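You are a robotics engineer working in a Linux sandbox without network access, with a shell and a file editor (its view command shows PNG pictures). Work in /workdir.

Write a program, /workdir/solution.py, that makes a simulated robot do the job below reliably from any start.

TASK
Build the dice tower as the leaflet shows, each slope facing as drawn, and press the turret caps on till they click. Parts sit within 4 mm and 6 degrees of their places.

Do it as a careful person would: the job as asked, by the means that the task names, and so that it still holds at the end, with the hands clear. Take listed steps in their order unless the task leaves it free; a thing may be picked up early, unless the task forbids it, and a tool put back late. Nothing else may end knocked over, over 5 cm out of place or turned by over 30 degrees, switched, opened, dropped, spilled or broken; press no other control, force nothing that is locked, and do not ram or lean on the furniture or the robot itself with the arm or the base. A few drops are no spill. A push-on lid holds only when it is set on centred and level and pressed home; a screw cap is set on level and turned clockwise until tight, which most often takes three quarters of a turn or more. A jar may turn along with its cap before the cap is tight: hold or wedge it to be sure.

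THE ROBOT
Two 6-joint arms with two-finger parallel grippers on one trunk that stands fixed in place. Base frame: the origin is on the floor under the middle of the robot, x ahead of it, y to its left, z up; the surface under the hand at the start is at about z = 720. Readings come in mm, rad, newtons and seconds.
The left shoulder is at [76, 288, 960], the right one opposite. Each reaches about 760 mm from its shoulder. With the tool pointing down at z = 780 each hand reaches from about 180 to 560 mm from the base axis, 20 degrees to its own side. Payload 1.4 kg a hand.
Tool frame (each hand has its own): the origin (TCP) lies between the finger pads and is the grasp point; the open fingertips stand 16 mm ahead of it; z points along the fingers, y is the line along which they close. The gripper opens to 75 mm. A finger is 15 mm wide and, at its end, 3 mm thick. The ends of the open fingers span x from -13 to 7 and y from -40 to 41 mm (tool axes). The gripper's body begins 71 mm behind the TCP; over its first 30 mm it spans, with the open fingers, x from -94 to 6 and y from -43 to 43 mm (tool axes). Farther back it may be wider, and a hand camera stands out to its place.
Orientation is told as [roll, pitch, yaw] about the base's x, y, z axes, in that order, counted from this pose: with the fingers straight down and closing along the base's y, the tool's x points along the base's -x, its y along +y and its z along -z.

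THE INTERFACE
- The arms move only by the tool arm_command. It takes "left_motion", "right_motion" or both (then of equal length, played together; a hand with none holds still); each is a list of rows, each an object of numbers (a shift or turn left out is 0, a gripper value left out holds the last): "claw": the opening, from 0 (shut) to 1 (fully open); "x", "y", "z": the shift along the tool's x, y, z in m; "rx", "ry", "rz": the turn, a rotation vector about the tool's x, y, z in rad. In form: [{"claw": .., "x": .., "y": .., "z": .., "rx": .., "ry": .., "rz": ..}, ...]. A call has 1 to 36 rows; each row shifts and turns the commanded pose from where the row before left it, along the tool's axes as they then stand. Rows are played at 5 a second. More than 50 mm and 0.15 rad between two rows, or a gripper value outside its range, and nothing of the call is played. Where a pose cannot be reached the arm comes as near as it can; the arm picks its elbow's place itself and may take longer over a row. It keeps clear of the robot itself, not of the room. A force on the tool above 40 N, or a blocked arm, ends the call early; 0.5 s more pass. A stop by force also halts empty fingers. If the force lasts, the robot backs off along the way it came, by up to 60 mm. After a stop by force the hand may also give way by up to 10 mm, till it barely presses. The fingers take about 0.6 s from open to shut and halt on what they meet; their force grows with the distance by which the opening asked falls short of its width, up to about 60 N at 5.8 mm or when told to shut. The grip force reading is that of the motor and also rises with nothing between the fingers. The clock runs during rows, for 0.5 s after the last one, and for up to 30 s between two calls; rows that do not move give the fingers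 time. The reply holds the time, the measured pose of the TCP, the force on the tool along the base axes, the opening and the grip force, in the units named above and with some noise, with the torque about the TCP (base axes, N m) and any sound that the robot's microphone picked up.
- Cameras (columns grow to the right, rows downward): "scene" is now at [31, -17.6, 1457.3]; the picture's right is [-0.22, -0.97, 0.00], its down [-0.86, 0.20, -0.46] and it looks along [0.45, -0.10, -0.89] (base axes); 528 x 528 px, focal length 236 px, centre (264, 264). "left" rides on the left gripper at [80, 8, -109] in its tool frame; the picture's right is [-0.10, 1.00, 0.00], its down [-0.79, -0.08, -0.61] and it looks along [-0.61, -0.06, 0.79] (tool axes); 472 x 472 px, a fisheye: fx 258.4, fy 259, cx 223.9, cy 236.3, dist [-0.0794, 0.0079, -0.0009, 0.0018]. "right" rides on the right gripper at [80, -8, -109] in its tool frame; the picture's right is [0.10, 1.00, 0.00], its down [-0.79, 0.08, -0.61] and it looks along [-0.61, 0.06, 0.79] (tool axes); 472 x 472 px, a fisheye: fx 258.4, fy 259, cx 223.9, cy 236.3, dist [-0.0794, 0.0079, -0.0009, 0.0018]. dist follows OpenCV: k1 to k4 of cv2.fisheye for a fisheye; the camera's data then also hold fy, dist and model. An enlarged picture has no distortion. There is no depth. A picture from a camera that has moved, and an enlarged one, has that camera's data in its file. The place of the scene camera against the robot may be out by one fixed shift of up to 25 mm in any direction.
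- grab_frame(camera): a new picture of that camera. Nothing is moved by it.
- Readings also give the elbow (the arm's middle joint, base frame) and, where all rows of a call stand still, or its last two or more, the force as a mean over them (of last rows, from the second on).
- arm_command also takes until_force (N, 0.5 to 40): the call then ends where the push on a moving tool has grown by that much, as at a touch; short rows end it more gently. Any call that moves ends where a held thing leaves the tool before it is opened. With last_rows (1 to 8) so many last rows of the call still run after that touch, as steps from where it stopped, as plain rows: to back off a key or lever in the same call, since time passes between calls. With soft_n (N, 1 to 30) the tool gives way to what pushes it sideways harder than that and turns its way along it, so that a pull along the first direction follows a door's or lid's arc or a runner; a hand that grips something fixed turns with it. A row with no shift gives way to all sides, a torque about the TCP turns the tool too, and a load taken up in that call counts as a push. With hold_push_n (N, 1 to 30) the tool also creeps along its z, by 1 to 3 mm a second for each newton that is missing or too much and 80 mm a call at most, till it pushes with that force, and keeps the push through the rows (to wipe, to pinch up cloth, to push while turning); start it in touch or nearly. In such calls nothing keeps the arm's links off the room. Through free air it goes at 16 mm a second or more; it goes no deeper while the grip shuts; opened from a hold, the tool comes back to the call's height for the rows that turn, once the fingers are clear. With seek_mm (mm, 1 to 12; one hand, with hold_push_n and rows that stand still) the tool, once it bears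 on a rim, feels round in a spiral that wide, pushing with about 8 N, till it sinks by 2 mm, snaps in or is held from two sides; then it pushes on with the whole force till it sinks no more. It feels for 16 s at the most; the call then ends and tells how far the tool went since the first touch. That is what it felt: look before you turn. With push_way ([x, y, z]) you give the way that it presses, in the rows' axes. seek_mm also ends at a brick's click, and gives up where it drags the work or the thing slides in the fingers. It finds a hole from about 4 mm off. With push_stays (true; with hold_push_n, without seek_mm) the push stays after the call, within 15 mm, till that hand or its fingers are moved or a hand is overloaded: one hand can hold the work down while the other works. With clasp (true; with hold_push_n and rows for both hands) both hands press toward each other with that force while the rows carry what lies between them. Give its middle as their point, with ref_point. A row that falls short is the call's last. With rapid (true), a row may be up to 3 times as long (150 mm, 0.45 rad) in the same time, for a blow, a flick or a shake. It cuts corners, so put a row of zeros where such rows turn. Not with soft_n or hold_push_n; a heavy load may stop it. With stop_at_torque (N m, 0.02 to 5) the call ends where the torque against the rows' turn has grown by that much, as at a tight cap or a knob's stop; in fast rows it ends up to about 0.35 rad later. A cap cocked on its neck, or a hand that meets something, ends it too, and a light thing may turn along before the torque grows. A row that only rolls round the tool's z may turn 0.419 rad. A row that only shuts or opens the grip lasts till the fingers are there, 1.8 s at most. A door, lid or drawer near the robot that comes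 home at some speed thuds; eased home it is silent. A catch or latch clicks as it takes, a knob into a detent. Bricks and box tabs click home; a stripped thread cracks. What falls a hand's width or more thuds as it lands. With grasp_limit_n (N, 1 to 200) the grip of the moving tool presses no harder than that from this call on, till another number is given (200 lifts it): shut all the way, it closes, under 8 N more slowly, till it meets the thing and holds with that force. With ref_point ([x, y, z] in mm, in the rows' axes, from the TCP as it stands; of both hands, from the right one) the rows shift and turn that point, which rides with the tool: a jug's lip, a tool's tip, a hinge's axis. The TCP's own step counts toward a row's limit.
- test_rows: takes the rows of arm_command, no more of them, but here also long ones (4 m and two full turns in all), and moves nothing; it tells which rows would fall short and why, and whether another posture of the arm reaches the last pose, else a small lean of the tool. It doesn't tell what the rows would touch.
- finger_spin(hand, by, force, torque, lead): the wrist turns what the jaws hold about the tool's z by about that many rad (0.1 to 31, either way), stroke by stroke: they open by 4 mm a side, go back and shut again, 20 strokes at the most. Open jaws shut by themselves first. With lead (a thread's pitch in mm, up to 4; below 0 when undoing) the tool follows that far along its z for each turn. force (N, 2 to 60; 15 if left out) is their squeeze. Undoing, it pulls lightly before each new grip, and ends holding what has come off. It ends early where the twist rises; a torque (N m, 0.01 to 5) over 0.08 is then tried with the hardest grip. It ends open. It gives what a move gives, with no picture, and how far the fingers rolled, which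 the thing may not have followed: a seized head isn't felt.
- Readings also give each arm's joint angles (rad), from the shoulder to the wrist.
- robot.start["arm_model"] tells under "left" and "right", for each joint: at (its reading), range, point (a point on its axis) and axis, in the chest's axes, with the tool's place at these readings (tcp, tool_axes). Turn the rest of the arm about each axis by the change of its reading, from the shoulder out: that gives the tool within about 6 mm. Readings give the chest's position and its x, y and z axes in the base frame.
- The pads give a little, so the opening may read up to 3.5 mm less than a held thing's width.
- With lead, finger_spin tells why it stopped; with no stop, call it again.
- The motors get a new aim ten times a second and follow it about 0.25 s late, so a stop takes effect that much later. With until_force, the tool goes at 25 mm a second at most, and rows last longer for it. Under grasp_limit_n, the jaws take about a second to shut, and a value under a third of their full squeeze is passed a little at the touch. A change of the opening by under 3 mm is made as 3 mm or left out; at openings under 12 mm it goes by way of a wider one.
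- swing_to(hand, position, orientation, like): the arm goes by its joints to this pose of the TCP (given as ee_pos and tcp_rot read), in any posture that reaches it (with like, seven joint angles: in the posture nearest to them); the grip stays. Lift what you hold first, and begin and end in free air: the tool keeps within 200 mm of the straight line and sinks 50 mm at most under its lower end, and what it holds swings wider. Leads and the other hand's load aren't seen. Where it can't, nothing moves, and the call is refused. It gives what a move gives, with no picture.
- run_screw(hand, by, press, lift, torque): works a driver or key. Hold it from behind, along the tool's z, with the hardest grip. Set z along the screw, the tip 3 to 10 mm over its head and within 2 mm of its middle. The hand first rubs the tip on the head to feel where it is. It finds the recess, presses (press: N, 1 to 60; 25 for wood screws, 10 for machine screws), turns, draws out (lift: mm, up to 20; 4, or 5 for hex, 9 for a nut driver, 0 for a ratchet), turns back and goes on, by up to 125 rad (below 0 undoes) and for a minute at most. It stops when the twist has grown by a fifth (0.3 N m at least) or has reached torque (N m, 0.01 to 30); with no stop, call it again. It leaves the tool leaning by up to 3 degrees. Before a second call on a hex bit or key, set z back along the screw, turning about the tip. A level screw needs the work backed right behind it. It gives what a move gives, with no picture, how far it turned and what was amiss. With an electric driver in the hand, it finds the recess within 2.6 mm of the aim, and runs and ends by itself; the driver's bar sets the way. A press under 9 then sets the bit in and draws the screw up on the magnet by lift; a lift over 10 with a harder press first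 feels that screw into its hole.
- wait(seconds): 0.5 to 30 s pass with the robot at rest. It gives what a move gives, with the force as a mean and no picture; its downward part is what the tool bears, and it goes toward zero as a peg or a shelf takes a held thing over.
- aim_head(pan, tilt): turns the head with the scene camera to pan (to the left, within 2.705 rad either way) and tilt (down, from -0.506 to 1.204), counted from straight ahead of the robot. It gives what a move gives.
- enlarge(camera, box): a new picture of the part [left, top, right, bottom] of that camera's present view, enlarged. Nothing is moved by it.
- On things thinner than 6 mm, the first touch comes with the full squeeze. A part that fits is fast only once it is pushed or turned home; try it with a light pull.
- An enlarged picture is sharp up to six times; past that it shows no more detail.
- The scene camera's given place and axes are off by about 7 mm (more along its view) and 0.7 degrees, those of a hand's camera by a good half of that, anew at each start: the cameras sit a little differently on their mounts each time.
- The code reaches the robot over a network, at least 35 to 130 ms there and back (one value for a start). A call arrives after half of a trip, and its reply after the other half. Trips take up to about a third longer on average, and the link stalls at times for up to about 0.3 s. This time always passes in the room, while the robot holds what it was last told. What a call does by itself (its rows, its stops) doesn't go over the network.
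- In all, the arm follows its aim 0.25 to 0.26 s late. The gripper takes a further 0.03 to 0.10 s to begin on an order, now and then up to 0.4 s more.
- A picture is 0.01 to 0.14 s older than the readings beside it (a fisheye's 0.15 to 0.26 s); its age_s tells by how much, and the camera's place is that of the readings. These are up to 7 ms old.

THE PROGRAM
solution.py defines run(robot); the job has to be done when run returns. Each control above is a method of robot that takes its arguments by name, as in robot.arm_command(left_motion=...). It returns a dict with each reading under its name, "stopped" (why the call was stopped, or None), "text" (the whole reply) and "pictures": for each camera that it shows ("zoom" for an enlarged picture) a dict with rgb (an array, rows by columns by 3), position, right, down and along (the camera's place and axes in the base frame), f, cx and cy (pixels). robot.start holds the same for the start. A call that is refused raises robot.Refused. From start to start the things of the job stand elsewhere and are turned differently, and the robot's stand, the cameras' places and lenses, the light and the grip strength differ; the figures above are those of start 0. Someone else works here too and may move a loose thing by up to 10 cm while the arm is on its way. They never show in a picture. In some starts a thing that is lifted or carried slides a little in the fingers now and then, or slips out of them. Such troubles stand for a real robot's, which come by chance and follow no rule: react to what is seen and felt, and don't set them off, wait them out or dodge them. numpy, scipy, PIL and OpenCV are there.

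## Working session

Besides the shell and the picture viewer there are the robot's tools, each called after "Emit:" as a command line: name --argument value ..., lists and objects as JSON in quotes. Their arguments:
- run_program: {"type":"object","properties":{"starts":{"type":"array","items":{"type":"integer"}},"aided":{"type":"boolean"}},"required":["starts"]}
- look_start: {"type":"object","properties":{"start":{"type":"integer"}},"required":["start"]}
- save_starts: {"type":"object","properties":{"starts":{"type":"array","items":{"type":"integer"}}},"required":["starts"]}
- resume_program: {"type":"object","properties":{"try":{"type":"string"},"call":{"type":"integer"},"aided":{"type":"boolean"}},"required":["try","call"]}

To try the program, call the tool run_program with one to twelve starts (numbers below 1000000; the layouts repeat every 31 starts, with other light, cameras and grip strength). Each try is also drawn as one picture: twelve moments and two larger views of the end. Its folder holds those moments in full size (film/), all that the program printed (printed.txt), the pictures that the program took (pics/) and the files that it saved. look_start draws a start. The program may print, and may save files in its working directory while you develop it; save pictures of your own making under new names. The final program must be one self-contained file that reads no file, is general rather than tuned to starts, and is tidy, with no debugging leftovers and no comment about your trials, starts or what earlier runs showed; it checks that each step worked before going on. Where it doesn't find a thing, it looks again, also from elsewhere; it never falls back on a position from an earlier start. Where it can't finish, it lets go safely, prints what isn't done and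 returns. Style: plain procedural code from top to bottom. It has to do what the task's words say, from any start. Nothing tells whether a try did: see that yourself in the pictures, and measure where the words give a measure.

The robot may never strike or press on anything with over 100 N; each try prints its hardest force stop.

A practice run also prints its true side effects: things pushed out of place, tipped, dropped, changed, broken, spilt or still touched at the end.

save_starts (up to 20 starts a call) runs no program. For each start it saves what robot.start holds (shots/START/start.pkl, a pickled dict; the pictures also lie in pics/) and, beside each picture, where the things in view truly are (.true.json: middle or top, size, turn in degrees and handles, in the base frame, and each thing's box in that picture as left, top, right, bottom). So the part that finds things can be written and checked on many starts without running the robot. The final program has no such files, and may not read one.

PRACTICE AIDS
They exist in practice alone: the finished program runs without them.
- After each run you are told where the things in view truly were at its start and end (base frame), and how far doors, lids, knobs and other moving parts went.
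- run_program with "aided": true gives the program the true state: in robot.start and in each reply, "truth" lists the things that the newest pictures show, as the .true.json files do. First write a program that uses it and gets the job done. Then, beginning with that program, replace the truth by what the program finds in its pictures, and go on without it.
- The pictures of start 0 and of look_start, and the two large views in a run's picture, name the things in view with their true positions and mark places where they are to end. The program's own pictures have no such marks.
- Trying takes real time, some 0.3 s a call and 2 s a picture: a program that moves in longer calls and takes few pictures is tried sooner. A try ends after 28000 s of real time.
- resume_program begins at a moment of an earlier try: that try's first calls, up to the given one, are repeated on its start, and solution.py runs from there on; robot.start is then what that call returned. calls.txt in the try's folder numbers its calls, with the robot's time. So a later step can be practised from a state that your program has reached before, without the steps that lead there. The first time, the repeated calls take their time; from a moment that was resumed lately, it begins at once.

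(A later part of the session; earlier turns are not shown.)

```bash
cd /workdir; cat src/9_job.py; cat tools/tail.py tools/build.py tools/ed.py
```

```text
# ---------------------------------------------------------------- taking and setting down

def lifted(pose, height):
    return shift(0, 0, height) @ pose


def even_weights(upright=1.0, span=25.0):
    """How much an error counts along and about the room's axes."""
    return np.diag([1, 1, upright, 25, 25, span])


def look_at_part(arm, part, mm, degrees, good=0.55, trust=1.0):
    view = hand_view(arm, moved(part.pose, KINDS[part.kind].model.corners), 6 + 3 * np.max(mm))
    return find_again(view, part, mm, degrees, good, trust)


def check_grip(arm):
    """Sees how the part lies in the fingers. Raises Trouble if it is gone."""
    part = arm.held
    if not look_at_part(arm, part, 2, 2.5, 0.45):
        raise Trouble(f"the {part.kind} is not in the fingers as it was")
    arm.grip = inverse(hand_pose(arm)) @ part.pose


def sight_for_taking(arm, part, planned, *doubts):
    if not look_at_part(arm, part, *doubts):
        raise Trouble(f"the {part.kind} is not where it was")
    if max(gap_between(part.kind, planned, part.pose)) > 16:
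        raise Replan


def take(arm, part, grasp, tool):
    """Takes a part with the tool at the given pose, and lifts it free. The hand pauses where the room gets narrow."""
    planned, held_at = part.pose, inverse(part.pose) @ tool
    narrow, wide = openings(grasp.width)
    others = [thing for thing in obstacles(arm) if thing is not part]
    room = [room_at(arm, part.kind, grasp, tool, part.rise, gap, others) for gap in (narrow, wide)]
    set_fingers(arm, wide if room[1] > min(4, room[0] - 0.5) else narrow)
    travel(arm, joints_for(arm, lifted(tool, part.rise)))
    sight_for_taking(arm, part, planned, (4, 4, 3), 1 if part.racked else 3, 0.55, 0.035)
    line_up(arm, lifted(part.pose @ held_at, part.rise), (0, 0, PAD), even_weights(0.3), 2.5)
    heights = np.arange(0, part.rise, 3)
    joints = joints_for(arm, np.array([lifted(part.pose @ held_at, height) for height in heights]))
    tight = heights[clearance(arm, joints, arm.gap, obstacles(arm), floor=False) < 6.5]
    for height, pace in [(tight.max() + 3, 14), (0, 6)] if len(tight) else [(0, 10)]:
        glide(arm, lifted(part.pose @ held_at, height or 1.5), pace, free=height > 0)
        sight_for_taking(arm, part, planned, 1.5, 0.7 if part.racked else 1.5)
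        line_up(arm, lifted(part.pose @ held_at, height), (0, 0, PAD), even_weights(0.4 if height else 0.8), 1.1)
    set_fingers(arm, 0)
    if not max(grasp.width - 4, 0.4) < arm.gap < grasp.width + 3:
        raise Trouble(f"the fingers have missed the {part.kind}")
    arm.held, arm.grip = part, inverse(held_at)
    glide(arm, lifted(hand_pose(arm), part.rise), 10, free=False)
    part.rise, part.racked = KINDS[part.kind].rise, False
    check_grip(arm)


def let_go(arm, rise):
    """Takes all strain off the arm, opens the fingers and draws them up."""
    arm.held = None
    follow(arm, [joints_now(arm)], free=False)
    set_fingers(arm, openings(arm.gap + 1.5)[0])
    glide(arm, lifted(hand_pose(arm), rise), free=False)


def same_turn(kind, pose, like):
    """The pose of a part, turned in the way that looks the same and comes nearest to another pose."""
    turned = pose @ spins(KINDS[kind].folds)
    return untwisted(kind, turned[np.einsum("nij,ij->n", turned[:, :3, :3], like[:3, :3]).argmax()], like)


def set_down(arm, place, tool):
    part = arm.held
    travel(arm, joints_for(arm, lifted(tool, place.rise)))
    check_grip(arm)
    goal = same_turn(part.kind, place.pose, part.pose) @ inverse(arm.grip)
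    glide(arm, lifted(goal, 9))
    line_up(arm, lifted(goal, 7), arm.grip[:3, 3], np.diag([0.3, 0.3, 0.5, 50, 50, 20]), 1.3)
    glide(arm, lifted(goal, -5), 4, free=False)
    let_go(arm, place.rise)
    if not look_at_part(arm, part, (3, 3, 2), 3):
        raise Trouble(f"the {part.kind} does not stand as it was set down")


# ---------------------------------------------------------------- building a part in

def post_watch(arm, step):
    """Brings the other hand to where its camera sees best how the held part meets its seat."""
    watcher, part = other(arm), arm.held
    seat = same_turn(part.kind, the_base().pose @ step.seat, part.pose)
    hovering = new_thing(part.kind, lifted(seat, step.entries[-1] + 4))
    postures = joints_for(arm, np.array([pose @ inverse(arm.grip) for pose in (hovering.pose, seat)]))
    point, edges = hovering.pose[:3, 3], KINDS[part.kind].model.edges
    lower = edges[edges[:, 2] < 30]
    marks = moved(hovering.pose, lower[::len(lower) // 30 + 1])
    marks = np.vstack([marks, marks[::2] * (1, 1, 0) + (point[2] - 3) * UP])
    working = [thing for joints in postures if leeway(arm, joints) > -0.1 for thing in arm_things(arm, joints)]
    options, eyes = viewpoints(watcher, point, 190, 380, obstacles(watcher) + working, 50)
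    if len(options):
        screens = [thing for thing in world.things if thing is not part and thing.kind not in UNSEEN] + working[:5]
        own = unit((tool_pose(arm, postures[0]) @ arm.mount)[:3, 3] - point)
        worth = (share_in_sight(eyes, marks, screens) + 0.5 * length(np.cross(unit(eyes - point), own))
                 - length(eyes - point) / 900 - span(options, joints_now(watcher)) / 6000)
        travel(watcher, options[worth.argmax()])


def look_at_work(arm, part, point):
    """Fits a part and the tower together, in the pictures of all three cameras. Tells how well the part fits."""
    base, parts, radius = the_base(), built_in(), max(KINDS[part.kind].model.radius + 15, 80)
    views = [hand_view(arm, point, radius), hand_view(other(arm), point, radius, 2.5, 0.5), head_view(point, 130, 2.5, 0.3)]
    stand = hinge(base.pose, point, 2.0, 0.5)
    tower = [body(KINDS["base"].model, stand)] + [
        body(KINDS[thing.kind].model, stand + hinge(thing.seat, thing.seat[:3, 3], 0.3, 0.4)) for thing in parts]
    work = body(KINDS[part.kind].model, hinge(part.pose, middle_of(part), 2.0, 2.0))
    screens = screens_besides(base, part, *parts)
    for view, loose in zip(views, (stand[0], views[1].chain[0], views[2].chain[0])):
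        search([view], tower, loose, screens + [work], 2000)
    search(views, [work], work.chain[0], screens + tower)
    fit(views, tower + [work], screens, (4, 3, 2, 2))
    if np.average([item.agree for item in tower], weights=[item.count + 1 for item in tower]) < 0.45:
        raise Trouble("the tower is not where it was")
    for thing, fitted in zip(parts, tower[1:]):
        thing.seat = chained(fitted.chain[2:])
    set_pose(base, chained(stand))
    part.pose = untwisted(part.kind, chained(work.chain), part.pose)
    return work.agree


def entry_pose(step, part, height):
    """The pose for a part at a height over its seat, allowing for how the posts that guide it lean."""
    nominal = np.array([(x, y, 167.0) for x, y in step.guides])
    lean = np.eye(4)
    if len(nominal):
        tops = np.array([moved(post.seat, (0, 0, 159)) for post in all_of("post")])
        tops = tops[length(tops - nominal[:, None]).argmin(1)]
        a, b = ((points - points.mean(0)) @ (1, 1j, 0) for points in (nominal, tops))
        lean = shift(*tops.mean(0)[:2]) @ turn(Z, np.angle(np.vdot(a, b) + 1)) @ shift(*-nominal.mean(0)[:2])
    return same_turn(part.kind, the_base().pose @ lean @ lifted(step.seat, height), part.pose)


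def height_over(step, part):
    return moved(inverse(the_base().pose), part.pose[:3, 3])[2] - step.seat[2, 3]


def hover_at(arm, step, entry):
    """Lines the held part up just over an entry, such that turning the shoulder alone leads it in."""
    part = arm.held
    for _ in range(4):
        if look_at_work(arm, part, entry_pose(step, part, entry)[:3, 3]) < 0.45:
            raise Trouble(f"the {part.kind} is not in the fingers as it was")
        arm.grip = inverse(hand_pose(arm)) @ part.pose
        joints, foot = joints_for(arm, entry_pose(step, part, entry) @ inverse(arm.grip)), arm.grip[:3, 3]
        if leeway(arm, joints) < -0.01:
            raise Trouble(f"the {arm.name} arm cannot hold the {part.kind} over its place")
        sink = jacobian(arm, joints, foot)[:3, 1]
        goal = tool_pose(arm, joints + np.eye(6)[1] * 3.5 / sink[2])
        weights = even_weights(0.25, max(step.span, 4))
        weights[:2, 2] = -sink[:2] / sink[2]
        far = length(moved(goal, foot) - part.pose[:3, 3])
        if far > 12:
            glide(arm, lifted(goal, 2), 10)
        error = line_up(arm, goal, foot, weights, step.within)
        if far < 4 and error < 2 * step.within:
            break
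    return sink[2]


def push_on(arm, force, point):
    """Pushes with a force from where the tool is."""
    return follow(arm, [joints_now(arm)], beyond=strain(arm, joints_now(arm), np.array(force, float), point), free=False)


def lower_to(arm, step, height):
    """Slides the held part down to a height over its seat, and eases it on where it sticks. Tells if it got there."""
    part, stalls = arm.held, 0
    while stalls < 3:
        before = height_over(step, part)
        if before < height + (1.5 if height == 0 else 3):
            return True
        next_height = max(before - 30, height - (3 if height == 0 else 0))
        glide(arm, entry_pose(step, part, next_height) @ inverse(arm.grip), 7, free=False)
        if before - height_over(step, part) < max(0.3 * (before - next_height), 1):
            stalls += 1
            for angle in np.arange(4) * np.pi / 2 + stalls * np.pi / 4:
                push_on(arm, (1.8 * np.cos(angle), 1.8 * np.sin(angle), -4 - 2 * stalls), arm.grip[:3, 3])
                if before - height_over(step, part) > 4:
                    break
    return False


def press_cap(arm, step):
    """Presses harder and harder till the cap clicks."""
    for force in (6, 11, 16, 21, 26, 31):
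        if "click" in push_on(arm, (0, 0, -force), arm.grip[:3, 3])["text"]:
            return True
    return height_over(step, arm.held) < 0.7


def slide_in(arm, step):
    """Leads the held part through its entries and down to its seat. Tells if it got there."""
    for entry, then in zip(step.entries, [height + 8 for height in step.entries[1:]] + [0]):
        sink = hover_at(arm, step, entry)
        depth = height_over(step, arm.held) - entry + 5
        follow(arm, joints_now(arm) - np.outer(eased(3), np.eye(6)[1]) * depth / sink, free=False)
        if step.kind == "cap":
            return lower_to(arm, step, 4) and press_cap(arm, step)
        if not lower_to(arm, step, then):
            return False
    push_on(arm, (0, 0, -6), arm.grip[:3, 3])
    return True


def build_in(arm, place, tool):
    part, step = arm.held, place.step
    travel(arm, joints_for(arm, shift(*place.aside, place.rise) @ tool))
    check_grip(arm)
    post_watch(arm, step)
    for _ in range(3):
        if slide_in(arm, step):
            break
        glide(arm, lifted(hand_pose(arm), step.entries[0] + 14 - height_over(step, part)), 8, free=False)
    else:
        raise Trouble(f"the {part.kind} does not go into its place")
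    part.rise = place.rise
    let_go(arm, min(place.rise, 153 - step.seat[2, 3] if step.kind in ("ramp", "chute") else 70) + 10)
    quality = look_at_work(arm, part, middle_of(part))
    seat = inverse(the_base().pose) @ part.pose
    apart, turned = gap_between(part.kind, step.seat, seat)
    if quality < 0.4 or apart > 3 or turned > 4:
        raise Trouble(f"the {part.kind} does not sit right")
    part.seat = seat


# ---------------------------------------------------------------- the job

def hop(part, goals):
    """Moves a part one hop toward one of the goals; tells whether it is there."""
    if not part.racked and all(arm.held is not part for arm in world.arms):
        set_pose(part, settled(part.kind, part.pose))
    stages = free_places(part, 40, 25 if part.kind == "base" else 40) if part.kind in STANDING else []
    if part.kind == "cap":
        stages += free_places(part, 30, 50, PRONE)
    arm, grasp, start, place, end = plan_hop(part, goals, stages)
    try:
        park(other(arm))
        if arm.held is None:
            take(arm, part, grasp, start)
        (build_in if place.step else set_down)(arm, place, end)
    except Trouble:
        part.failures.append(arm.name)
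        raise
    return place in goals


def back_off(arm):
    """After trouble: keeps a part that is truly held, else opens the fingers, and rises clear of things."""
    if arm.held is not None and not look_at_part(arm, arm.held, 4, 5, 0.45):
        arm.held = None
    if arm.held is not None:
        arm.grip = inverse(hand_pose(arm)) @ arm.held.pose
    elif arm.gap < OPEN - 10:
        set_fingers(arm, openings(arm.gap)[0])
    for _ in range(8):
        higher = joints_for(arm, lifted(hand_pose(arm), 25))
        if leeway(arm, higher) < 0 or clearance(arm, joints_now(arm)[None], arm.gap, obstacles(arm), arm.held)[0] > 18:
            break
        glide(arm, lifted(hand_pose(arm), 25), free=False)


def persist(action, *arguments):
    """Repeats an action till it says that it is done, and takes stock anew after each trouble."""
    troubles, upset = 0, False
    for _ in range(20):
        try:
            if upset:
                for arm in world.arms:
                    back_off(arm)
                survey()
                upset = False
            if action(*arguments):
                return
        except Replan:
            continue
        except Trouble as trouble:
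            troubles, upset = troubles + 1, True
            print(trouble)
            if troubles > 6:
                raise
    raise Trouble("no progress")


def building_sites():
    """Places for the base where both arms reach every seat, with what stands in the way of each."""
    sites = np.array([shift(x, y) @ turn(Z, yaw) for x, y, yaw in product(
        (340, 360, 380, 400, 420), range(-170, 20, 20), (-0.35, -0.22, -0.08))])
    found = []
    for pose in set_on_table("base", sites):
        there = [new_thing("base", pose)]
        in_the_way = [part for part in loose_parts()
                      if distances(moved(part.pose, KINDS[part.kind].model.corners), there, 99).min() < 45]
        awkward = length((pose[:2, 3] - (380, -75)) / 70) + abs(heading(pose) + 0.22) * 3
        found.append((len(in_the_way) + awkward, pose, in_the_way))
    if not found:
        raise Trouble("there is no level place to build on")
    return min(found, key=lambda item: item[0])[1:]


def ready_base():
    """One step toward having the base on the building site; tells whether it is there."""
    base = the_base()
    world.site, in_the_way = building_sites()
    part = next((arm.held for arm in world.arms if arm.held), None) or (in_the_way + [base])[0]
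    if part is not base:
        handy = [place for place in free_places(part, 200, 45) if min(
            length(place.pose[:2, 3] - arm.root[:2, 3]) for arm in world.arms) < 400]
        hop(part, handy[:30])
        return False
    apart, turned = gap_between("base", base.pose, world.site)
    if apart < 20 and turned < 7 and all(arm.held is None for arm in world.arms):
        return True
    hop(base, [place_at(world.site, KINDS["base"].rise)])
    return False


def do_step(step):
    """One hop toward having a step done; tells whether it is."""
    parts = [thing for thing in all_of(step.kind) if thing.seat is None]
    if not parts:
        look_around()
        raise Trouble(f"a {step.kind} is missing")
    seat = seat_place(step, the_base().pose)
    part = min(parts, key=lambda thing: (all(arm.held is not thing for arm in world.arms), thing.rise == KINDS[step.kind].rise,
                                         len(thing.failures) // 2, length(middle_of(thing) - seat.pose[:3, 3])))
    return hop(part, [seat])


def set_up(robot):
    world.robot, world.lenses, world.dice = robot, robot.start["pictures"], np.random.default_rng(0)
    world.arms = [new_arm("left", 1), new_arm("right", -1)]
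    world.things, world.boards = [new_thing("mast", shift(0, 0, TABLE))], []
    world.grasps = {kind: grasps_of(kind) for kind in HOLDS}
    note(robot.start)
    for arm in world.arms:
        arm.mount = inverse(hand_pose(arm)) @ camera_pose(world.lenses[arm.name])
    for arm in world.arms:
        aim_afresh(arm)
        park(arm)


def run(robot):
    to_do = list(STEPS)
    try:
        set_up(robot)
        first_survey()
        persist(ready_base)
        while to_do:
            persist(do_step, to_do[0])
            to_do.pop(0)
        for arm in world.arms:
            park(arm)
    except Trouble as trouble:
        print(f"Stopped: {trouble}. Not built in: {', '.join(step.kind for step in to_do)}.")
import pickle, time, traceback, os
OPT = dict(m.split('=') for m in MODE if '=' in m)
D = Record(n=0, t=0.0, depth=0, trace=open('trace.txt', 'w', buffering=1), states={}, last=None, t0=time.time(), readings=[])
def say(*a): D.trace.write('%4d %6.1f %s%s\n' % (D.n, D.t, ' ' * D.depth, ' '.join(str(x) for x in a)))
def fmt(v, k=1): return '[' + ' '.join('%.*f' % (k, x) for x in np.ravel(v)) + ']'
class Logged:
    def __init__(self, robot): self.robot = robot; self.start = robot.start; self.Refused = robot.Refused
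    def __getattr__(self, name):
        def call(**kw):
            r = getattr(self.robot, name)(**kw); D.n += 1
            if 'time' in r:
                D.t = r['time']; D.last = r
                D.readings.append((D.n, name, {k: v for k, v in r.items() if k not in ('pictures', 'text', 'truth')}, [a.aim for a in getattr(world, 'arms', [])]))
                odd = {k: v for k, v in r.items() if not k.startswith(('left', 'right', 'chest', 'head', 'time', 'text', 'pictures', 'truth')) and v is not None}
                odd.update({i: l for i, l in enumerate(r['text'].split('\n')) if not l.startswith(('left_', 'right_', 'chest', 'head', 'time'))and l.strip() and l not in getattr(D, 'told', ())})
                D.told = getattr(D, 'told', set()) | {l for l in odd.values() if isinstance(l, str) and not any(w in l for w in ('click', 'thud', 'sound', 'stop'))}
                if odd: say('!!', str(odd)[:200])
            if r.get('truth'): D.truth = r['truth']; D.readings.append((D.n, 'truth', D.truth, None))
            return r
        return call
def state(*extra):
    return pickle.dumps((D.n, {k: v for k, v in world.__dict__.items() if k not in ('robot', 'lenses', 'grasps')}, extra))
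def flat(x):
    if isinstance(x, Record): return ('R', {k: flat(v) for k, v in x.__dict__.items()}, id(x))
    if isinstance(x, (list, tuple)): return ('L' if isinstance(x, list) else 'T', [flat(v) for v in x])
    return ('V', x)
def unflat(x, seen):
    if x[0] == 'R':
        if x[2] not in seen: seen[x[2]] = Record(); seen[x[2]].__dict__.update({k: unflat(v, seen) for k, v in x[1].items()})
        return seen[x[2]]
    if x[0] in 'LT': return (list if x[0] == 'L' else tuple)(unflat(v, seen) for v in x[1])
    return x[1]
def snap(name, args):
    w = Record(**{k: v for k, v in world.__dict__.items() if k not in ('robot', 'lenses', 'grasps')})
    with open('states.pkl', 'ab') as f: pickle.dump((D.n, D.t, name, getattr(D, 'step', -1), flat([w, list(args)])), f)
def brief(x):
    if isinstance(x, Record):
        if hasattr(x, 'side'): return x.name
        if hasattr(x, 'failures'): return '%s@%s' % (x.kind, fmt([*x.pose[:3, 3], np.degrees(heading(x.pose)), np.degrees(np.arccos(min(x.pose[2, 2], 1)))], 0))
        if hasattr(x, 'entries'): return 'step%d' % [i for i, s in enumerate(STEPS) if s.kind == x.kind and np.allclose(s.seat, x.seat)][0]
        if hasattr(x, 'aside'): return 'place%s' % fmt([*x.pose[:3, 3], np.degrees(heading(x.pose))], 0)
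        if hasattr(x, 'width'): return 'grasp%s' % fmt([*moved(x.pose, (0, 0, PAD)), x.width], 0)
        return ''
    if isinstance(x, np.ndarray) and x.shape == (4, 4): return 'T%s' % fmt([*x[:3, 3], np.degrees(np.arccos(np.clip(-x[2, 2], -1, 1)))], 0)
    if isinstance(x, (float, np.floating)): return '%.2f' % x
    if isinstance(x, (bool, np.bool_, int, str)): return str(x)
    if isinstance(x, tuple): return ' '.join(brief(v) for v in x)
    return ''
def hook(name, before=True, after=None, keep=False):
    inner = globals()[name]
    def outer(*a, **k):
        if name == 'do_step': D.step = STEPS.index(a[0])
        if keep: snap(name, a)
        if before: say(name, brief(a))
        D.depth += 1; t0 = time.process_time(); n0 = D.n; p0 = [x.pose.copy() for x in a if hasattr(x, 'failures')]
        try: r = inner(*a, **k)
        except (Trouble, Replan) as e:
            if not hasattr(e, 'told'): e.told = True; say('RAISE', name, repr(e))
            raise
        finally: D.depth -= 1
        if after: say('=', name, after(r, a, Record(cpu=time.process_time() - t0, calls=D.n - n0, p0=p0)))
        return r
    globals()[name] = outer
def change(a, b): s = to_step(inverse(a) @ b); return fmt(b[:3, 3] - a[:3, 3]) + fmt(np.degrees(a[:3, :3] @ s[3:]))
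for name in ('take', 'set_down', 'build_in', 'survey', 'back_off', 'look_around', 'find_tower', 'let_go', 'post_watch', 'hover_at', 'first_survey'): hook(name, keep=name in ('survey', 'post_watch'))
for name in ('do_step', 'ready_base'): hook(name, keep=True)
hook('plan_hop', False, lambda r, a, i: brief(r) + ' q' + fmt(joints_for(r[0], r[2]), 2) + fmt(joints_for(r[0], r[4]), 2) + ' cpu %.1f' % i.cpu, True)
hook('line_up', False, lambda r, a, i: '%.2f in %d' % (r, i.calls))
hook('lower_to', True, lambda r, a, i: '%s h %.1f' % (r, height_over(a[1], a[0].held)))
hook('push_on', False, lambda r, a, i: fmt(a[1]) + ' z %.1f F' % hand_pose(a[0])[2, 3] + fmt(r.get(a[0].name + '_mean force', r[a[0].name + '_contact_force'])))
hook('set_fingers', False, lambda r, a, i: '%.1f -> %.1f' % (a[1], a[0].gap))
hook('route', False, lambda r, a, i: '%s %d cpu %.1f' % (a[0].name, len(r), i.cpu))
hook('sight_base', False, lambda r, a, i: bool(r))
hook('calibrate_arms', False, lambda r, a, i: ' '.join(fmt(x.offsets * 1e3, 0) for x in world.arms))
hook('search_table', False, lambda r, a, i: ' '.join(brief(t) for t in loose_parts()) + ' cpu %.1f' % i.cpu)
_identify, _fit, _follow = identify, fit, follow
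def identify(*a, **k):
    r = _identify(*a, **k); D.q = getattr(D, 'q', [])[-1:] + [r[1]]; return r
def fit(views, bodies, *a, **k):
    _fit(views, bodies, *a, **k); D.fit = ' '.join('%.0f/%d' % (b.agree * 100, b.count) for b in bodies)
def follow(arm, path, *a, **k):
    r = _follow(arm, path, *a, **k)
    if OPT.get('moves'): say('.', arm.name, len(path), 'miss', fmt(hand_pose(arm)[:3, 3] - tool_pose(arm, np.array(path[-1]))[:3, 3]), fmt((joints_now(arm) - path[-1]) * 1e3, 0))
    return r
NAMES = {'dice tower base':'base','dice ramp':'ramp','dice chute':'chute','corner post':'post','wall panel':'wall','window panel':'window','gate panel':'gate','tower crown':'crown','end fence':'fence','turret cap':'cap'}
def vs_truth(part):
    c = [np.array(t['centre']) for t in getattr(D, 'truth', []) if NAMES.get(t.get('name')) == part.kind and 'centre' in t]
    return ' vs truth ' + fmt(min((middle_of(part) - x for x in c), key=length)) if c else ''
hook('look_at_part', False, lambda r, a, i: '%s q %.2f %s tilt %.1f' % (r, D.q[-1], change(i.p0[0], a[1].pose), np.degrees(np.arccos(min(a[1].pose[2, 2], 1)))) + vs_truth(a[1]), True)
hook('look_at_work', False, lambda r, a, i: '%s d %s in base %s cpu %.1f' % (D.fit, change(i.p0[0], a[1].pose), fmt(to_step(inverse(the_base().pose) @ a[1].pose) * (1, 1, 1, 57.3, 57.3, 57.3)), i.cpu) + vs_truth(a[1]), True)
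_run = run
def run(robot):
    robot = Logged(robot); first = 0
    try:
        if 'resume' in OPT:
            folder, n = OPT['resume'].split(':'); folder = '/workdir/runs/' + folder
            world.lenses = pickle.load(open(folder + '/lenses.pkl', 'rb')); world.grasps = {kind: grasps_of(kind) for kind in HOLDS}; world.robot = robot
            pickle.dump(world.lenses, open('lenses.pkl', 'wb'))
            with open(folder + '/states.pkl', 'rb') as f:
                while True:
                    s = pickle.load(f)
                    if s[0] == int(n) and s[2] in ('do_step', 'ready_base'): break
            world.__dict__.update(unflat(s[4], {})[0].__dict__); D.n, D.t, first = s[0], s[1], s[3]
        else:
            pickle.dump(robot.start['pictures'], open('lenses.pkl', 'wb'))
            if 'steps' not in OPT: return _run(robot)
            set_up(robot); first_survey(); first = -1
        if first < 0: persist(ready_base)
        for k in eval('list(%s)' % OPT.get('steps', 'range(17)')):
            if k >= first: persist(do_step, STEPS[k])
        for arm in world.arms: park(arm)
    except Trouble as e: print('Stopped', e)
    except Exception: print(traceback.format_exc()[-700:]); say(traceback.format_exc())
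    finally:
        pickle.dump(D.readings, open('readings.pkl', 'wb')); print('calls', D.n, 'sim', D.t, 'real %.0f cpu %.0f' % (time.time() - D.t0, time.process_time()))
import glob,sys
def source(): return ''.join(open(f).read() for f in sorted(glob.glob('/workdir/src/[0-9]*.py')))
if __name__=='__main__':
    s=source()
    if len(sys.argv)>1: s+='\n\nMODE=%r\n'%sys.argv[1:]+open('/workdir/tools/tail.py').read()
    open('/workdir/solution.py','w').write(s); print(s.count('\n'),'lines')
def sub(f,a,b,n=1):
    import glob
    f=glob.glob('/workdir/src/%s*.py'%f)[0] if len(f)<3 else f
    s=open(f).read(); assert s.count(a)>=1,(f,a); assert n==0 or s.count(a)==n,(f,a,s.count(a)); open(f,'w').write(s.replace(a,b))
def func(f,name,new):
    import glob,re
    f=glob.glob('/workdir/src/%s*.py'%f)[0]; s=open(f).read()
    m=re.search(r'^def %s\(.*?(?=^\S|\Z)'%name,s,re.S|re.M); m=re.search(r'^def %s\(.*?(?=\n\n\n|\n\Z)'%name,s,re.S|re.M); assert m,name
    s=s[:m.start()]+new.strip('\n')+s[m.end():] if new.strip() else s[:m.start()]+s[m.end()+3:]
    open(f,'w').write(s)
```

```bash
cd /workdir; ls runs | tail -15; for r in runs/016_*; do echo == $r $(tail -1 $r/trace.txt | cut -c1-60); grep -n -E "RAISE" $r/trace.txt | cut -c1-170 | head -8; done
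```

```text
013_start0
013_start5
014_start0
014_start1
014_start2
014_start5
015_start0
016_start0
016_start1
016_start2
016_start3
016_start4
016_start5
016_start8
016_start9
== runs/016_start0 673 1194.3 RAISE plan_hop Trouble('no way to take the wal
450: 628 1143.6   RAISE build_in Trouble('the wall does not sit right')
459: 638 1163.0   RAISE plan_hop Trouble('no way to take the wall')
466: 645 1169.5   RAISE plan_hop Trouble('no way to take the wall')
473: 652 1175.5   RAISE plan_hop Trouble('no way to take the wall')
480: 659 1181.4   RAISE plan_hop Trouble('no way to take the wall')
487: 666 1188.4   RAISE plan_hop Trouble('no way to take the wall')
494: 673 1194.3   RAISE plan_hop Trouble('no way to take the wall')
== runs/016_start1 1268 2192.5 RAISE build_in Trouble('the crown does not sit
263: 337  645.8   RAISE build_in Trouble('the post does not sit right')
581: 860 1551.4   RAISE build_in Trouble('the crown does not sit right')
646: 963 1717.2   RAISE build_in Trouble('the crown does not sit right')
732:1100 1938.0   RAISE build_in Trouble('the crown does not go into its place')
742:1112 1956.3   RAISE plan_hop Trouble('no way to take the crown')
817:1223 2127.3   RAISE build_in Trouble('the crown does not go into its place')
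828:1235 2146.3   RAISE plan_hop Trouble('no way to take the crown')
858:1268 2192.5   RAISE build_in Trouble('the crown does not sit right')
== runs/016_start2 1534 2443.4 RAISE hover_at Trouble('the window is not in
103: 114  247.8   RAISE take Trouble('the left arm was stopped: stopped in row 8 (left hand): the held thing left the tool; the commanded pose is now the measured one')
447: 632 1054.4   RAISE build_in Trouble('the post does not sit right')
464: 646 1078.8   RAISE take Trouble('the post is not where it was')
638: 971 1553.1    RAISE post_watch Trouble('the left arm was stopped: stopped in row 7 (left hand): the arm was blocked (forearm on something outside); the commanded pos
721:1034 1650.5     RAISE look_at_work Trouble('the tower is not where it was')
811:1119 1802.5     RAISE look_at_work Trouble('the tower is not where it was')
828:1133 1828.0   RAISE plan_hop Trouble('no way to take the window')
841:1145 1843.8   RAISE plan_hop Trouble('no way to take the window')
== runs/016_start3 360 679.8 RAISE plan_hop Trouble('no way to take the pos
200: 201  441.5   RAISE set_down Trouble('the left arm was stopped: stopped in row 11 (left hand): the held thing left the tool; the commanded pose is now the measured on
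253: 262  554.3   RAISE build_in Trouble('the right arm was stopped: stopped in row 8 (right hand): the held thing left the tool; the commanded pose is now the measured o
297: 317  648.3   RAISE plan_hop Trouble('no way to take the post')
306: 326  664.4   RAISE plan_hop Trouble('no way to take the post')
313: 333  668.2   RAISE plan_hop Trouble('no way to take the post')
320: 340  672.0   RAISE plan_hop Trouble('no way to take the post')
327: 347  675.9   RAISE plan_hop Trouble('no way to take the post')
334: 354  679.8   RAISE plan_hop Trouble('no way to take the post')
== runs/016_start4 256 530.2 RAISE take Trouble('the ramp is not where it w
62:  77  182.4   RAISE take Trouble('the left arm was stopped: stopped in row 7 (left hand): the held thing left the tool; the commanded pose is now the measured one')
111: 129  277.8   RAISE set_down Trouble('the right arm was stopped: stopped in row 6 (right hand): the held thing left the tool; the commanded pose is now the measured o
160: 183  380.5   RAISE take Trouble('the right arm was stopped: stopped in row 9 (right hand): the held thing left the tool; the commanded pose is now the measured one')
176: 199  413.1   RAISE take Trouble('the ramp is not where it was')
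190: 210  434.4   RAISE take Trouble('the ramp is not where it was')
203: 221  456.3   RAISE take Trouble('the ramp is not where it was')
216: 232  478.2   RAISE take Trouble('the ramp is not where it was')
230: 244  503.8   RAISE take Trouble('the ramp is not where it was')
== runs/016_start5 892 1742.4 RAISE do_step Trouble('a crown is missing')
307: 363  715.5   RAISE build_in Trouble('the post does not sit right')
421: 511  981.5   RAISE build_in Trouble('the wall does not sit right')
614: 803 1496.4   RAISE build_in Trouble('the crown does not sit right')
636: 827 1540.3   RAISE take Trouble('the right arm was stopped: stopped in row 7 (right hand): the held thing left the tool; the commanded pose is now the measured one')
649: 842 1575.7  RAISE do_step Trouble('a crown is missing')
662: 855 1619.6  RAISE do_step Trouble('a crown is missing')
670: 865 1638.2   RAISE find_tower Trouble('the base is not to be seen')
685: 878 1684.8  RAISE do_step Trouble('a crown is missing')
== runs/016_start8 427 744.7 RAISE take Trouble('the post is not where it w
72:  72  171.6   RAISE take Trouble('the base is not where it was')
85:  83  191.0   RAISE take Trouble('the base is not where it was')
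109: 105  235.0   RAISE set_down Trouble('the base is not in the fingers as it was')
133: 136  286.1   RAISE take Trouble('the left arm was stopped: stopped in row 9 (left hand): the held thing left the tool; the commanded pose is now the measured one')
150: 151  313.9   RAISE take Trouble('the base is not where it was')
238: 267  506.6   RAISE take Trouble('the chute is not where it was')
250: 279  528.1   RAISE take Trouble('the chute is not where it was')
329: 361  672.2   RAISE take Trouble('the post is not where it was')
== runs/016_start9 112 237.5 RAISE take Trouble('the chute is not where it
53:  52  127.1   RAISE take Trouble('the chute is not where it was')
65:  62  145.5   RAISE take Trouble('the chute is not where it was')
77:  72  163.3   RAISE take Trouble('the chute is not where it was')
89:  82  181.5   RAISE take Trouble('the chute is not where it was')
101:  92  200.4   RAISE take Trouble('the chute is not where it was')
113: 102  219.2   RAISE take Trouble('the chute is not where it was')
125: 112  237.5   RAISE take Trouble('the chute is not where it was')
```

```bash
cd /workdir; tail -qn1 runs/016_*/printed.txt; free -m; nproc; du -sh runs; df -h . | tail -1; tools/show 016_start3 195 215 200 | head -40; ls runs/016_start3 | head -20
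```

```text
calls 673 sim 1194.3 real 3039 cpu 109
calls 1268 sim 2192.5 real 6193 cpu 188
calls 1534 sim 2443.4 real 6903 cpu 196
calls 360 sim 679.8 real 1573 cpu 78
calls 256 sim 530.2 real 1037 cpu 92
calls 892 sim 1742.4 real 4286 cpu 231
calls 427 sim 744.7 real 1614 cpu 89
calls 112 sim 237.5 real 494 cpu 60
               total        used        free      shared  buff/cache   available
Mem:            3984         304        3592          13         316        3679
Swap:              0           0           0
2
1.5G	runs
/dev/vda        252G  3.0G   79G   4% /
 195 430.9 = look_at_part True q 0.77 [0.2 0.2 -0.4][0.2 -0.1 -0.1] tilt 0.6 vs truth [12.9 -4.2 -1.5]
 196 432.8 = line_up 0.55 in 1
 197 434.4 = set_fingers 0.0 -> 57.4
 199 437.0 = look_at_part True q 0.77 [0.2 -0.1 -0.3][-0.0 0.0 0.1] tilt 0.7 vs truth [12.5 -3.9 -0.4]
 199 437.0 set_down left place[559 216 720 -86] T[559 218 754 10]
 200 440.7 !! {'stopped': 'stopped in row 11 (left hand): the held thing left the tool; the commanded pose is now the measured one', 'stopped in row 11 (left hand)': 'the held thing left the tool; the
 201 441.5 RAISE set_down Trouble('the left arm was stopped: stopped in row 11 (left hand): the held thing left the tool; the commanded pose is now the measured one')
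 201 441.5 back_off left
 202 441.5 = look_at_part False q 0.13 [0.0 0.0 0.0][0.0 0.0 0.0] tilt 1.0 vs truth [60.8 -78.6 56.2]
 203 443.5 = set_fingers 13.0 -> 12.9
 205 447.3 back_off right
 206 448.8 = set_fingers 27.8 -> 27.7
 206 448.8 survey 
 213 453.8 = search_table post@[257 -262 730 -6 8] post@[249 -314 728 -6 0] post@[243 -369 728 -6 0] post@[237 -424 728 -6 0] wall@[434 -280 728 -6 0] window@[428 -335 728 -6 0] wall@[422 -389 728 -6 
 213 453.8 do_step step2
 213 453.8 = plan_hop left grasp[0 0 26 58] T[474 328 762 20] place[384 -66 831 -13] T[382 -65 864 20] q[0.10 0.81 1.57 0.84 0.34 1.80][-0.87 0.78 1.20 0.89 -0.20 -0.61]
 213 453.8 take left chute@[474 326 728 -96 0] grasp[0 0 26 58] T[474 328 762 20]
 214 463.1 = set_fingers 75.0 -> 74.9
calls.txt
film
film.png
lenses.pkl
pics
printed.txt
readings.pkl
solution.py
states.pkl
trace.txt
```

```bash
cd /workdir; sed -n 300,400p runs/016_start1/trace.txt | cut -c1-210
```

```text
 399  754.3    = push_on [0.0 1.8 -8.0] z 851.0 F[-0.1 -1.3 6.6]
 400  755.9    = push_on [-1.8 0.0 -8.0] z 851.3 F[1.0 -0.1 8.1]
 401  757.5    = push_on [-0.0 -1.8 -8.0] z 852.0 F[-0.3 0.4 6.1]
 402  759.1    = push_on [1.8 -0.0 -8.0] z 851.4 F[-1.7 0.4 5.7]
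 402  759.1   = lower_to True h 1.2
 403  760.7   = push_on [0.0 0.0 -6.0] z 852.0 F[-0.9 0.1 6.4]
 403  760.7   let_go left 80
 405  763.7    = set_fingers 26.5 -> 27.0
 409  766.3   = look_at_work 77/864 81/1021 90/489 88/1153 83/491 88/1432 d [1.0 -2.1 0.3][0.1 -0.8 -0.4] in base [-45.0 45.2 10.0 0.0 -0.2 90.3] cpu 1.3 vs truth [-7.7 -2.2 1.4]
 409  766.3 do_step step5
 409  766.3  = plan_hop right grasp[0 0 130 18] T[335 -440 866 10] place[457 -107 728 -13] T[456 -105 866 10] q[-0.46 0.24 2.01 0.73 -0.05 -0.27][0.44 0.73 1.27 1.01 0.11 0.65] cpu 0.4
 409  766.3  = route left 1 cpu 0.0
 410  776.1  take right post@[337 -440 728 -10 0] grasp[0 0 130 18] T[335 -440 866 10]
 411  777.5   = set_fingers 38.0 -> 38.2
 411  777.5   = route right 1 cpu 0.0
 412  782.2   !! {17: "right joints allow a turn about the tool's z of: [2.443, -1.745]"}
 413  782.2   = look_at_part True q 0.85 [0.8 -4.3 2.0][-0.6 -0.1 0.1] tilt 0.6 vs truth [-8.6 -3.8 2.5]
 414  784.1   = line_up 1.13 in 1
 416  787.3   = look_at_part True q 0.82 [-0.1 -0.0 0.3][-0.0 -0.0 0.1] tilt 0.6 vs truth [-8.7 -3.8 2.9]
 418  790.7   = line_up 0.88 in 2
 419  792.3   = set_fingers 0.0 -> 17.2
 421  795.5   = look_at_part True q 0.84 [-0.2 0.4 2.2][0.3 0.2 -0.5] tilt 0.8 vs truth [-8.4 -2.1 6.0]
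 421  795.5  build_in right place[457 -107 728 -13] T[456 -105 866 10]
 421  795.5   = route right 1 cpu 0.0
 422  800.1   !! {17: "right joints allow a turn about the tool's z of: [1.396, -2.618]"}
 423  800.1   = look_at_part True q 0.86 [0.9 -0.3 -2.3][-0.1 -0.5 0.0] tilt 0.8 vs truth [-8.5 -1.7 0.5]
 423  800.1   post_watch right step5
 423  800.1    = route left 1 cpu 0.0
 424  808.2    !! {17: "left joints allow a turn about the tool's z of: [1.222, -2.967]"}
 424  808.2   hover_at right step5 15
 427  808.2    = look_at_work 85/1213 88/1124 88/1195 92/445 94/818 94/329 94/502 d [-0.2 -0.2 0.5][-0.1 -0.2 -0.6] in base [69.4 -68.7 97.0 0.2 -1.0 -1.2] cpu 1.2 vs truth [-9.0 -1.7 1.0]
 428  812.7    !! {17: "right joints allow a turn about the tool's z of: [1.396, -2.793]"}
 440  832.0    = line_up 0.96 in 12
 443  832.0    = look_at_work 87/983 89/900 91/1012 93/511 93/788 93/424 94/533 d [0.1 -0.0 -0.5][0.0 0.6 1.4] in base [46.7 -44.0 25.7 0.1 1.0 5.2] cpu 0.8 vs truth [-7.9 -1.2 0.7]
 455  852.2    = line_up 0.79 in 12
 458  852.2    = look_at_work 88/967 88/913 91/1027 94/473 93/753 91/413 92/518 d [-0.4 -0.4 0.8][-0.1 0.0 -1.9] in base [46.3 -44.0 27.0 0.1 0.9 0.2] cpu 0.8 vs truth [-8.5 -2.4 2.2]
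 470  872.6    = line_up 0.73 in 12
 473  872.6    = look_at_work 87/965 89/917 91/1025 95/481 93/775 91/390 96/521 d [-0.0 -0.1 0.0][-0.0 0.0 -0.1] in base [46.3 -44.1 27.0 0.1 0.9 0.1] cpu 0.9 vs truth [-8.6 -2.2 2.2]
 484  891.5    = line_up 0.66 in 11
 485  893.5   lower_to right step5 0
 488  898.7    = push_on [1.3 1.3 -6.0] z 866.0 F[-1.7 -0.8 0.9]
 489  900.3    = push_on [-1.3 1.3 -6.0] z 865.5 F[0.7 -0.5 3.5]
 490  901.9    = push_on [-1.3 -1.3 -6.0] z 865.3 F[1.1 0.4 3.6]
 491  903.5    = push_on [1.3 -1.3 -6.0] z 865.6 F[-1.7 0.2 2.2]
 491  903.5   = lower_to True h 0.7
 492  905.1   = push_on [0.0 0.0 -6.0] z 865.7 F[-1.3 -0.5 2.9]
 492  905.1   let_go right 80
 494  908.3    = set_fingers 26.7 -> 27.2
 498  910.9   = look_at_work 86/908 86/1152 91/1134 94/496 96/945 89/366 92/907 d [0.1 1.2 1.3][0.0 0.1 0.7] in base [45.0 -45.0 10.1 0.2 0.2 0.3] cpu 0.8 vs truth [-8.4 -2.1 2.3]
 498  910.9 do_step step6
 498  910.9  = plan_hop right grasp[0 0 120 18] T[328 -489 854 40] place[369 -86 728 -13] T[369 -90 854 40] q[-0.40 0.22 2.15 0.59 0.68 1.29][0.45 0.24 2.17 0.27 -0.52 -0.77] cpu 0.6
 498  910.9  = route left 1 cpu 0.0
 499  919.6  take right post@[327 -494 728 -10 0] grasp[0 0 120 18] T[328 -489 854 40]
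 500  921.3   = set_fingers 38.0 -> 38.2
 500  921.3   = route right 2 cpu 0.0
 502  927.9   = look_at_part True q 0.85 [-0.5 -5.1 2.7][-0.2 0.2 -0.3] tilt 0.3 vs truth [-10.4 -4.3 3.2]
 503  929.8   = line_up 2.24 in 1
 505  933.0   = look_at_part True q 0.87 [0.6 1.4 -0.4][-0.0 0.0 0.2] tilt 0.3 vs truth [-9.8 -2.8 2.8]
 507  936.5   = line_up 1.16 in 2
 508  938.1   = set_fingers 0.0 -> 17.2
 510  941.3   = look_at_part True q 0.87 [-1.6 -3.5 -0.5][-2.1 0.6 -1.0] tilt 2.1 vs truth [-9.9 -3.3 3.1]
 510  941.3  build_in right place[369 -86 728 -13] T[369 -90 854 40]
 510  941.3   = route right 1 cpu 0.0
 513  951.7   = look_at_part True q 0.86 [-0.2 0.1 -0.1][0.1 0.0 0.1] tilt 2.3 vs truth [-8.7 1.1 -0.4]
 513  951.7   post_watch right step6
 513  951.7    = route left 1 cpu 0.0
 514  960.4    !! {17: "left joints allow a turn about the tool's z of: [1.047, -3.142]"}
 514  960.4   hover_at right step6 15
 517  960.4    = look_at_work 87/726 77/397 80/1016 85/970 92/490 90/891 78/463 89/681 d [-0.6 -1.6 1.1][-1.3 0.3 1.6] in base [-62.5 -67.3 95.7 2.2 1.3 -179.5] cpu 0.9 vs truth [-8.6 1.1 0.8]
 526  977.4    = line_up 0.37 in 8
 529  977.4    = look_at_work 90/593 79/439 75/856 94/603 90/404 81/716 80/408 94/993 d [-0.2 -0.1 1.6][-0.0 0.1 -0.4] in base [-43.3 -42.9 28.6 1.1 0.1 -179.8] cpu 0.9 vs truth [-8.7 -0.4 2.7]
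 532  983.4    = line_up 0.39 in 3
 533  985.4   lower_to right step6 0
 536  990.6    = push_on [1.3 1.3 -6.0] z 854.2 F[-0.9 -0.6 4.1]
 537  992.2    = push_on [-1.3 1.3 -6.0] z 854.0 F[1.0 -0.8 5.2]
 538  993.8    = push_on [-1.3 -1.3 -6.0] z 853.2 F[1.0 0.8 6.2]
 539  995.4    = push_on [1.3 -1.3 -6.0] z 853.5 F[-1.2 0.6 6.1]
 539  995.4   = lower_to True h 0.6
 540  997.0   = push_on [0.0 0.0 -6.0] z 853.6 F[0.1 -0.1 6.5]
 540  997.0   let_go right 80
 542 1000.0    = set_fingers 26.7 -> 27.2
 546 1002.6   = look_at_work 81/818 84/767 72/1034 83/816 87/444 85/1062 77/377 93/1352 d [0.3 1.3 1.9][-0.0 -0.5 -0.5] in base [-44.9 -45.0 10.8 -0.2 0.0 178.9] cpu 1.0 vs truth [-8.9 0.2 3.9]
 546 1002.6 do_step step7
 546 1002.6  = plan_hop right grasp[0 0 123 4] T[529 -364 857 40] place[432 -5 743 -12] T[428 -5 873 40] q[-0.13 0.45 1.89 0.10 0.04 0.04][0.81 0.57 1.58 0.58 0.58 0.90] cpu 0.1
 546 1002.6  = route left 3 cpu 0.1
 548 1013.0  take right wall@[534 -365 728 -10 0] grasp[0 0 123 4] T[529 -364 857 40]
 549 1014.5   = set_fingers 24.0 -> 24.2
 549 1014.5   = route right 2 cpu 0.0
 551 1021.5   = look_at_part True q 0.84 [1.2 -2.8 1.6][-0.5 0.2 0.0] tilt 0.5 vs truth [-7.9 -3.1 2.1]
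 552 1023.3   = line_up 0.98 in 1
 554 1025.9   = look_at_part True q 0.86 [2.4 -0.5 -0.7][0.0 -0.2 -0.1] tilt 0.4 vs truth [-5.8 -3.6 1.3]
 556 1029.3   = line_up 0.87 in 2
 557 1030.9   = set_fingers 0.0 -> 3.0
 559 1033.5   = look_at_part True q 0.88 [-0.1 -0.2 -0.8][-0.1 0.3 -0.2] tilt 0.5 vs truth [-3.8 -3.5 1.2]
 559 1033.5  build_in right place[432 -5 743 -12] T[428 -5 873 40]
 559 1033.5   = route right 2 cpu 0.1
 560 1040.6   !! {17: "right joints allow a turn about the tool's z of: [1.222, -2.967]"}
 561 1040.6   = look_at_part True q 0.83 [-2.6 0.5 -1.1][0.3 1.6 0.1] tilt 2.6 vs truth [-4.7 -0.3 -2.3]
 561 1040.6   post_watch right step7
 561 1040.6    = route left 1 cpu 0.0
 562 1049.0    !! {17: "left joints allow a turn about the tool's z of: [0.175, -3.84]"}
```

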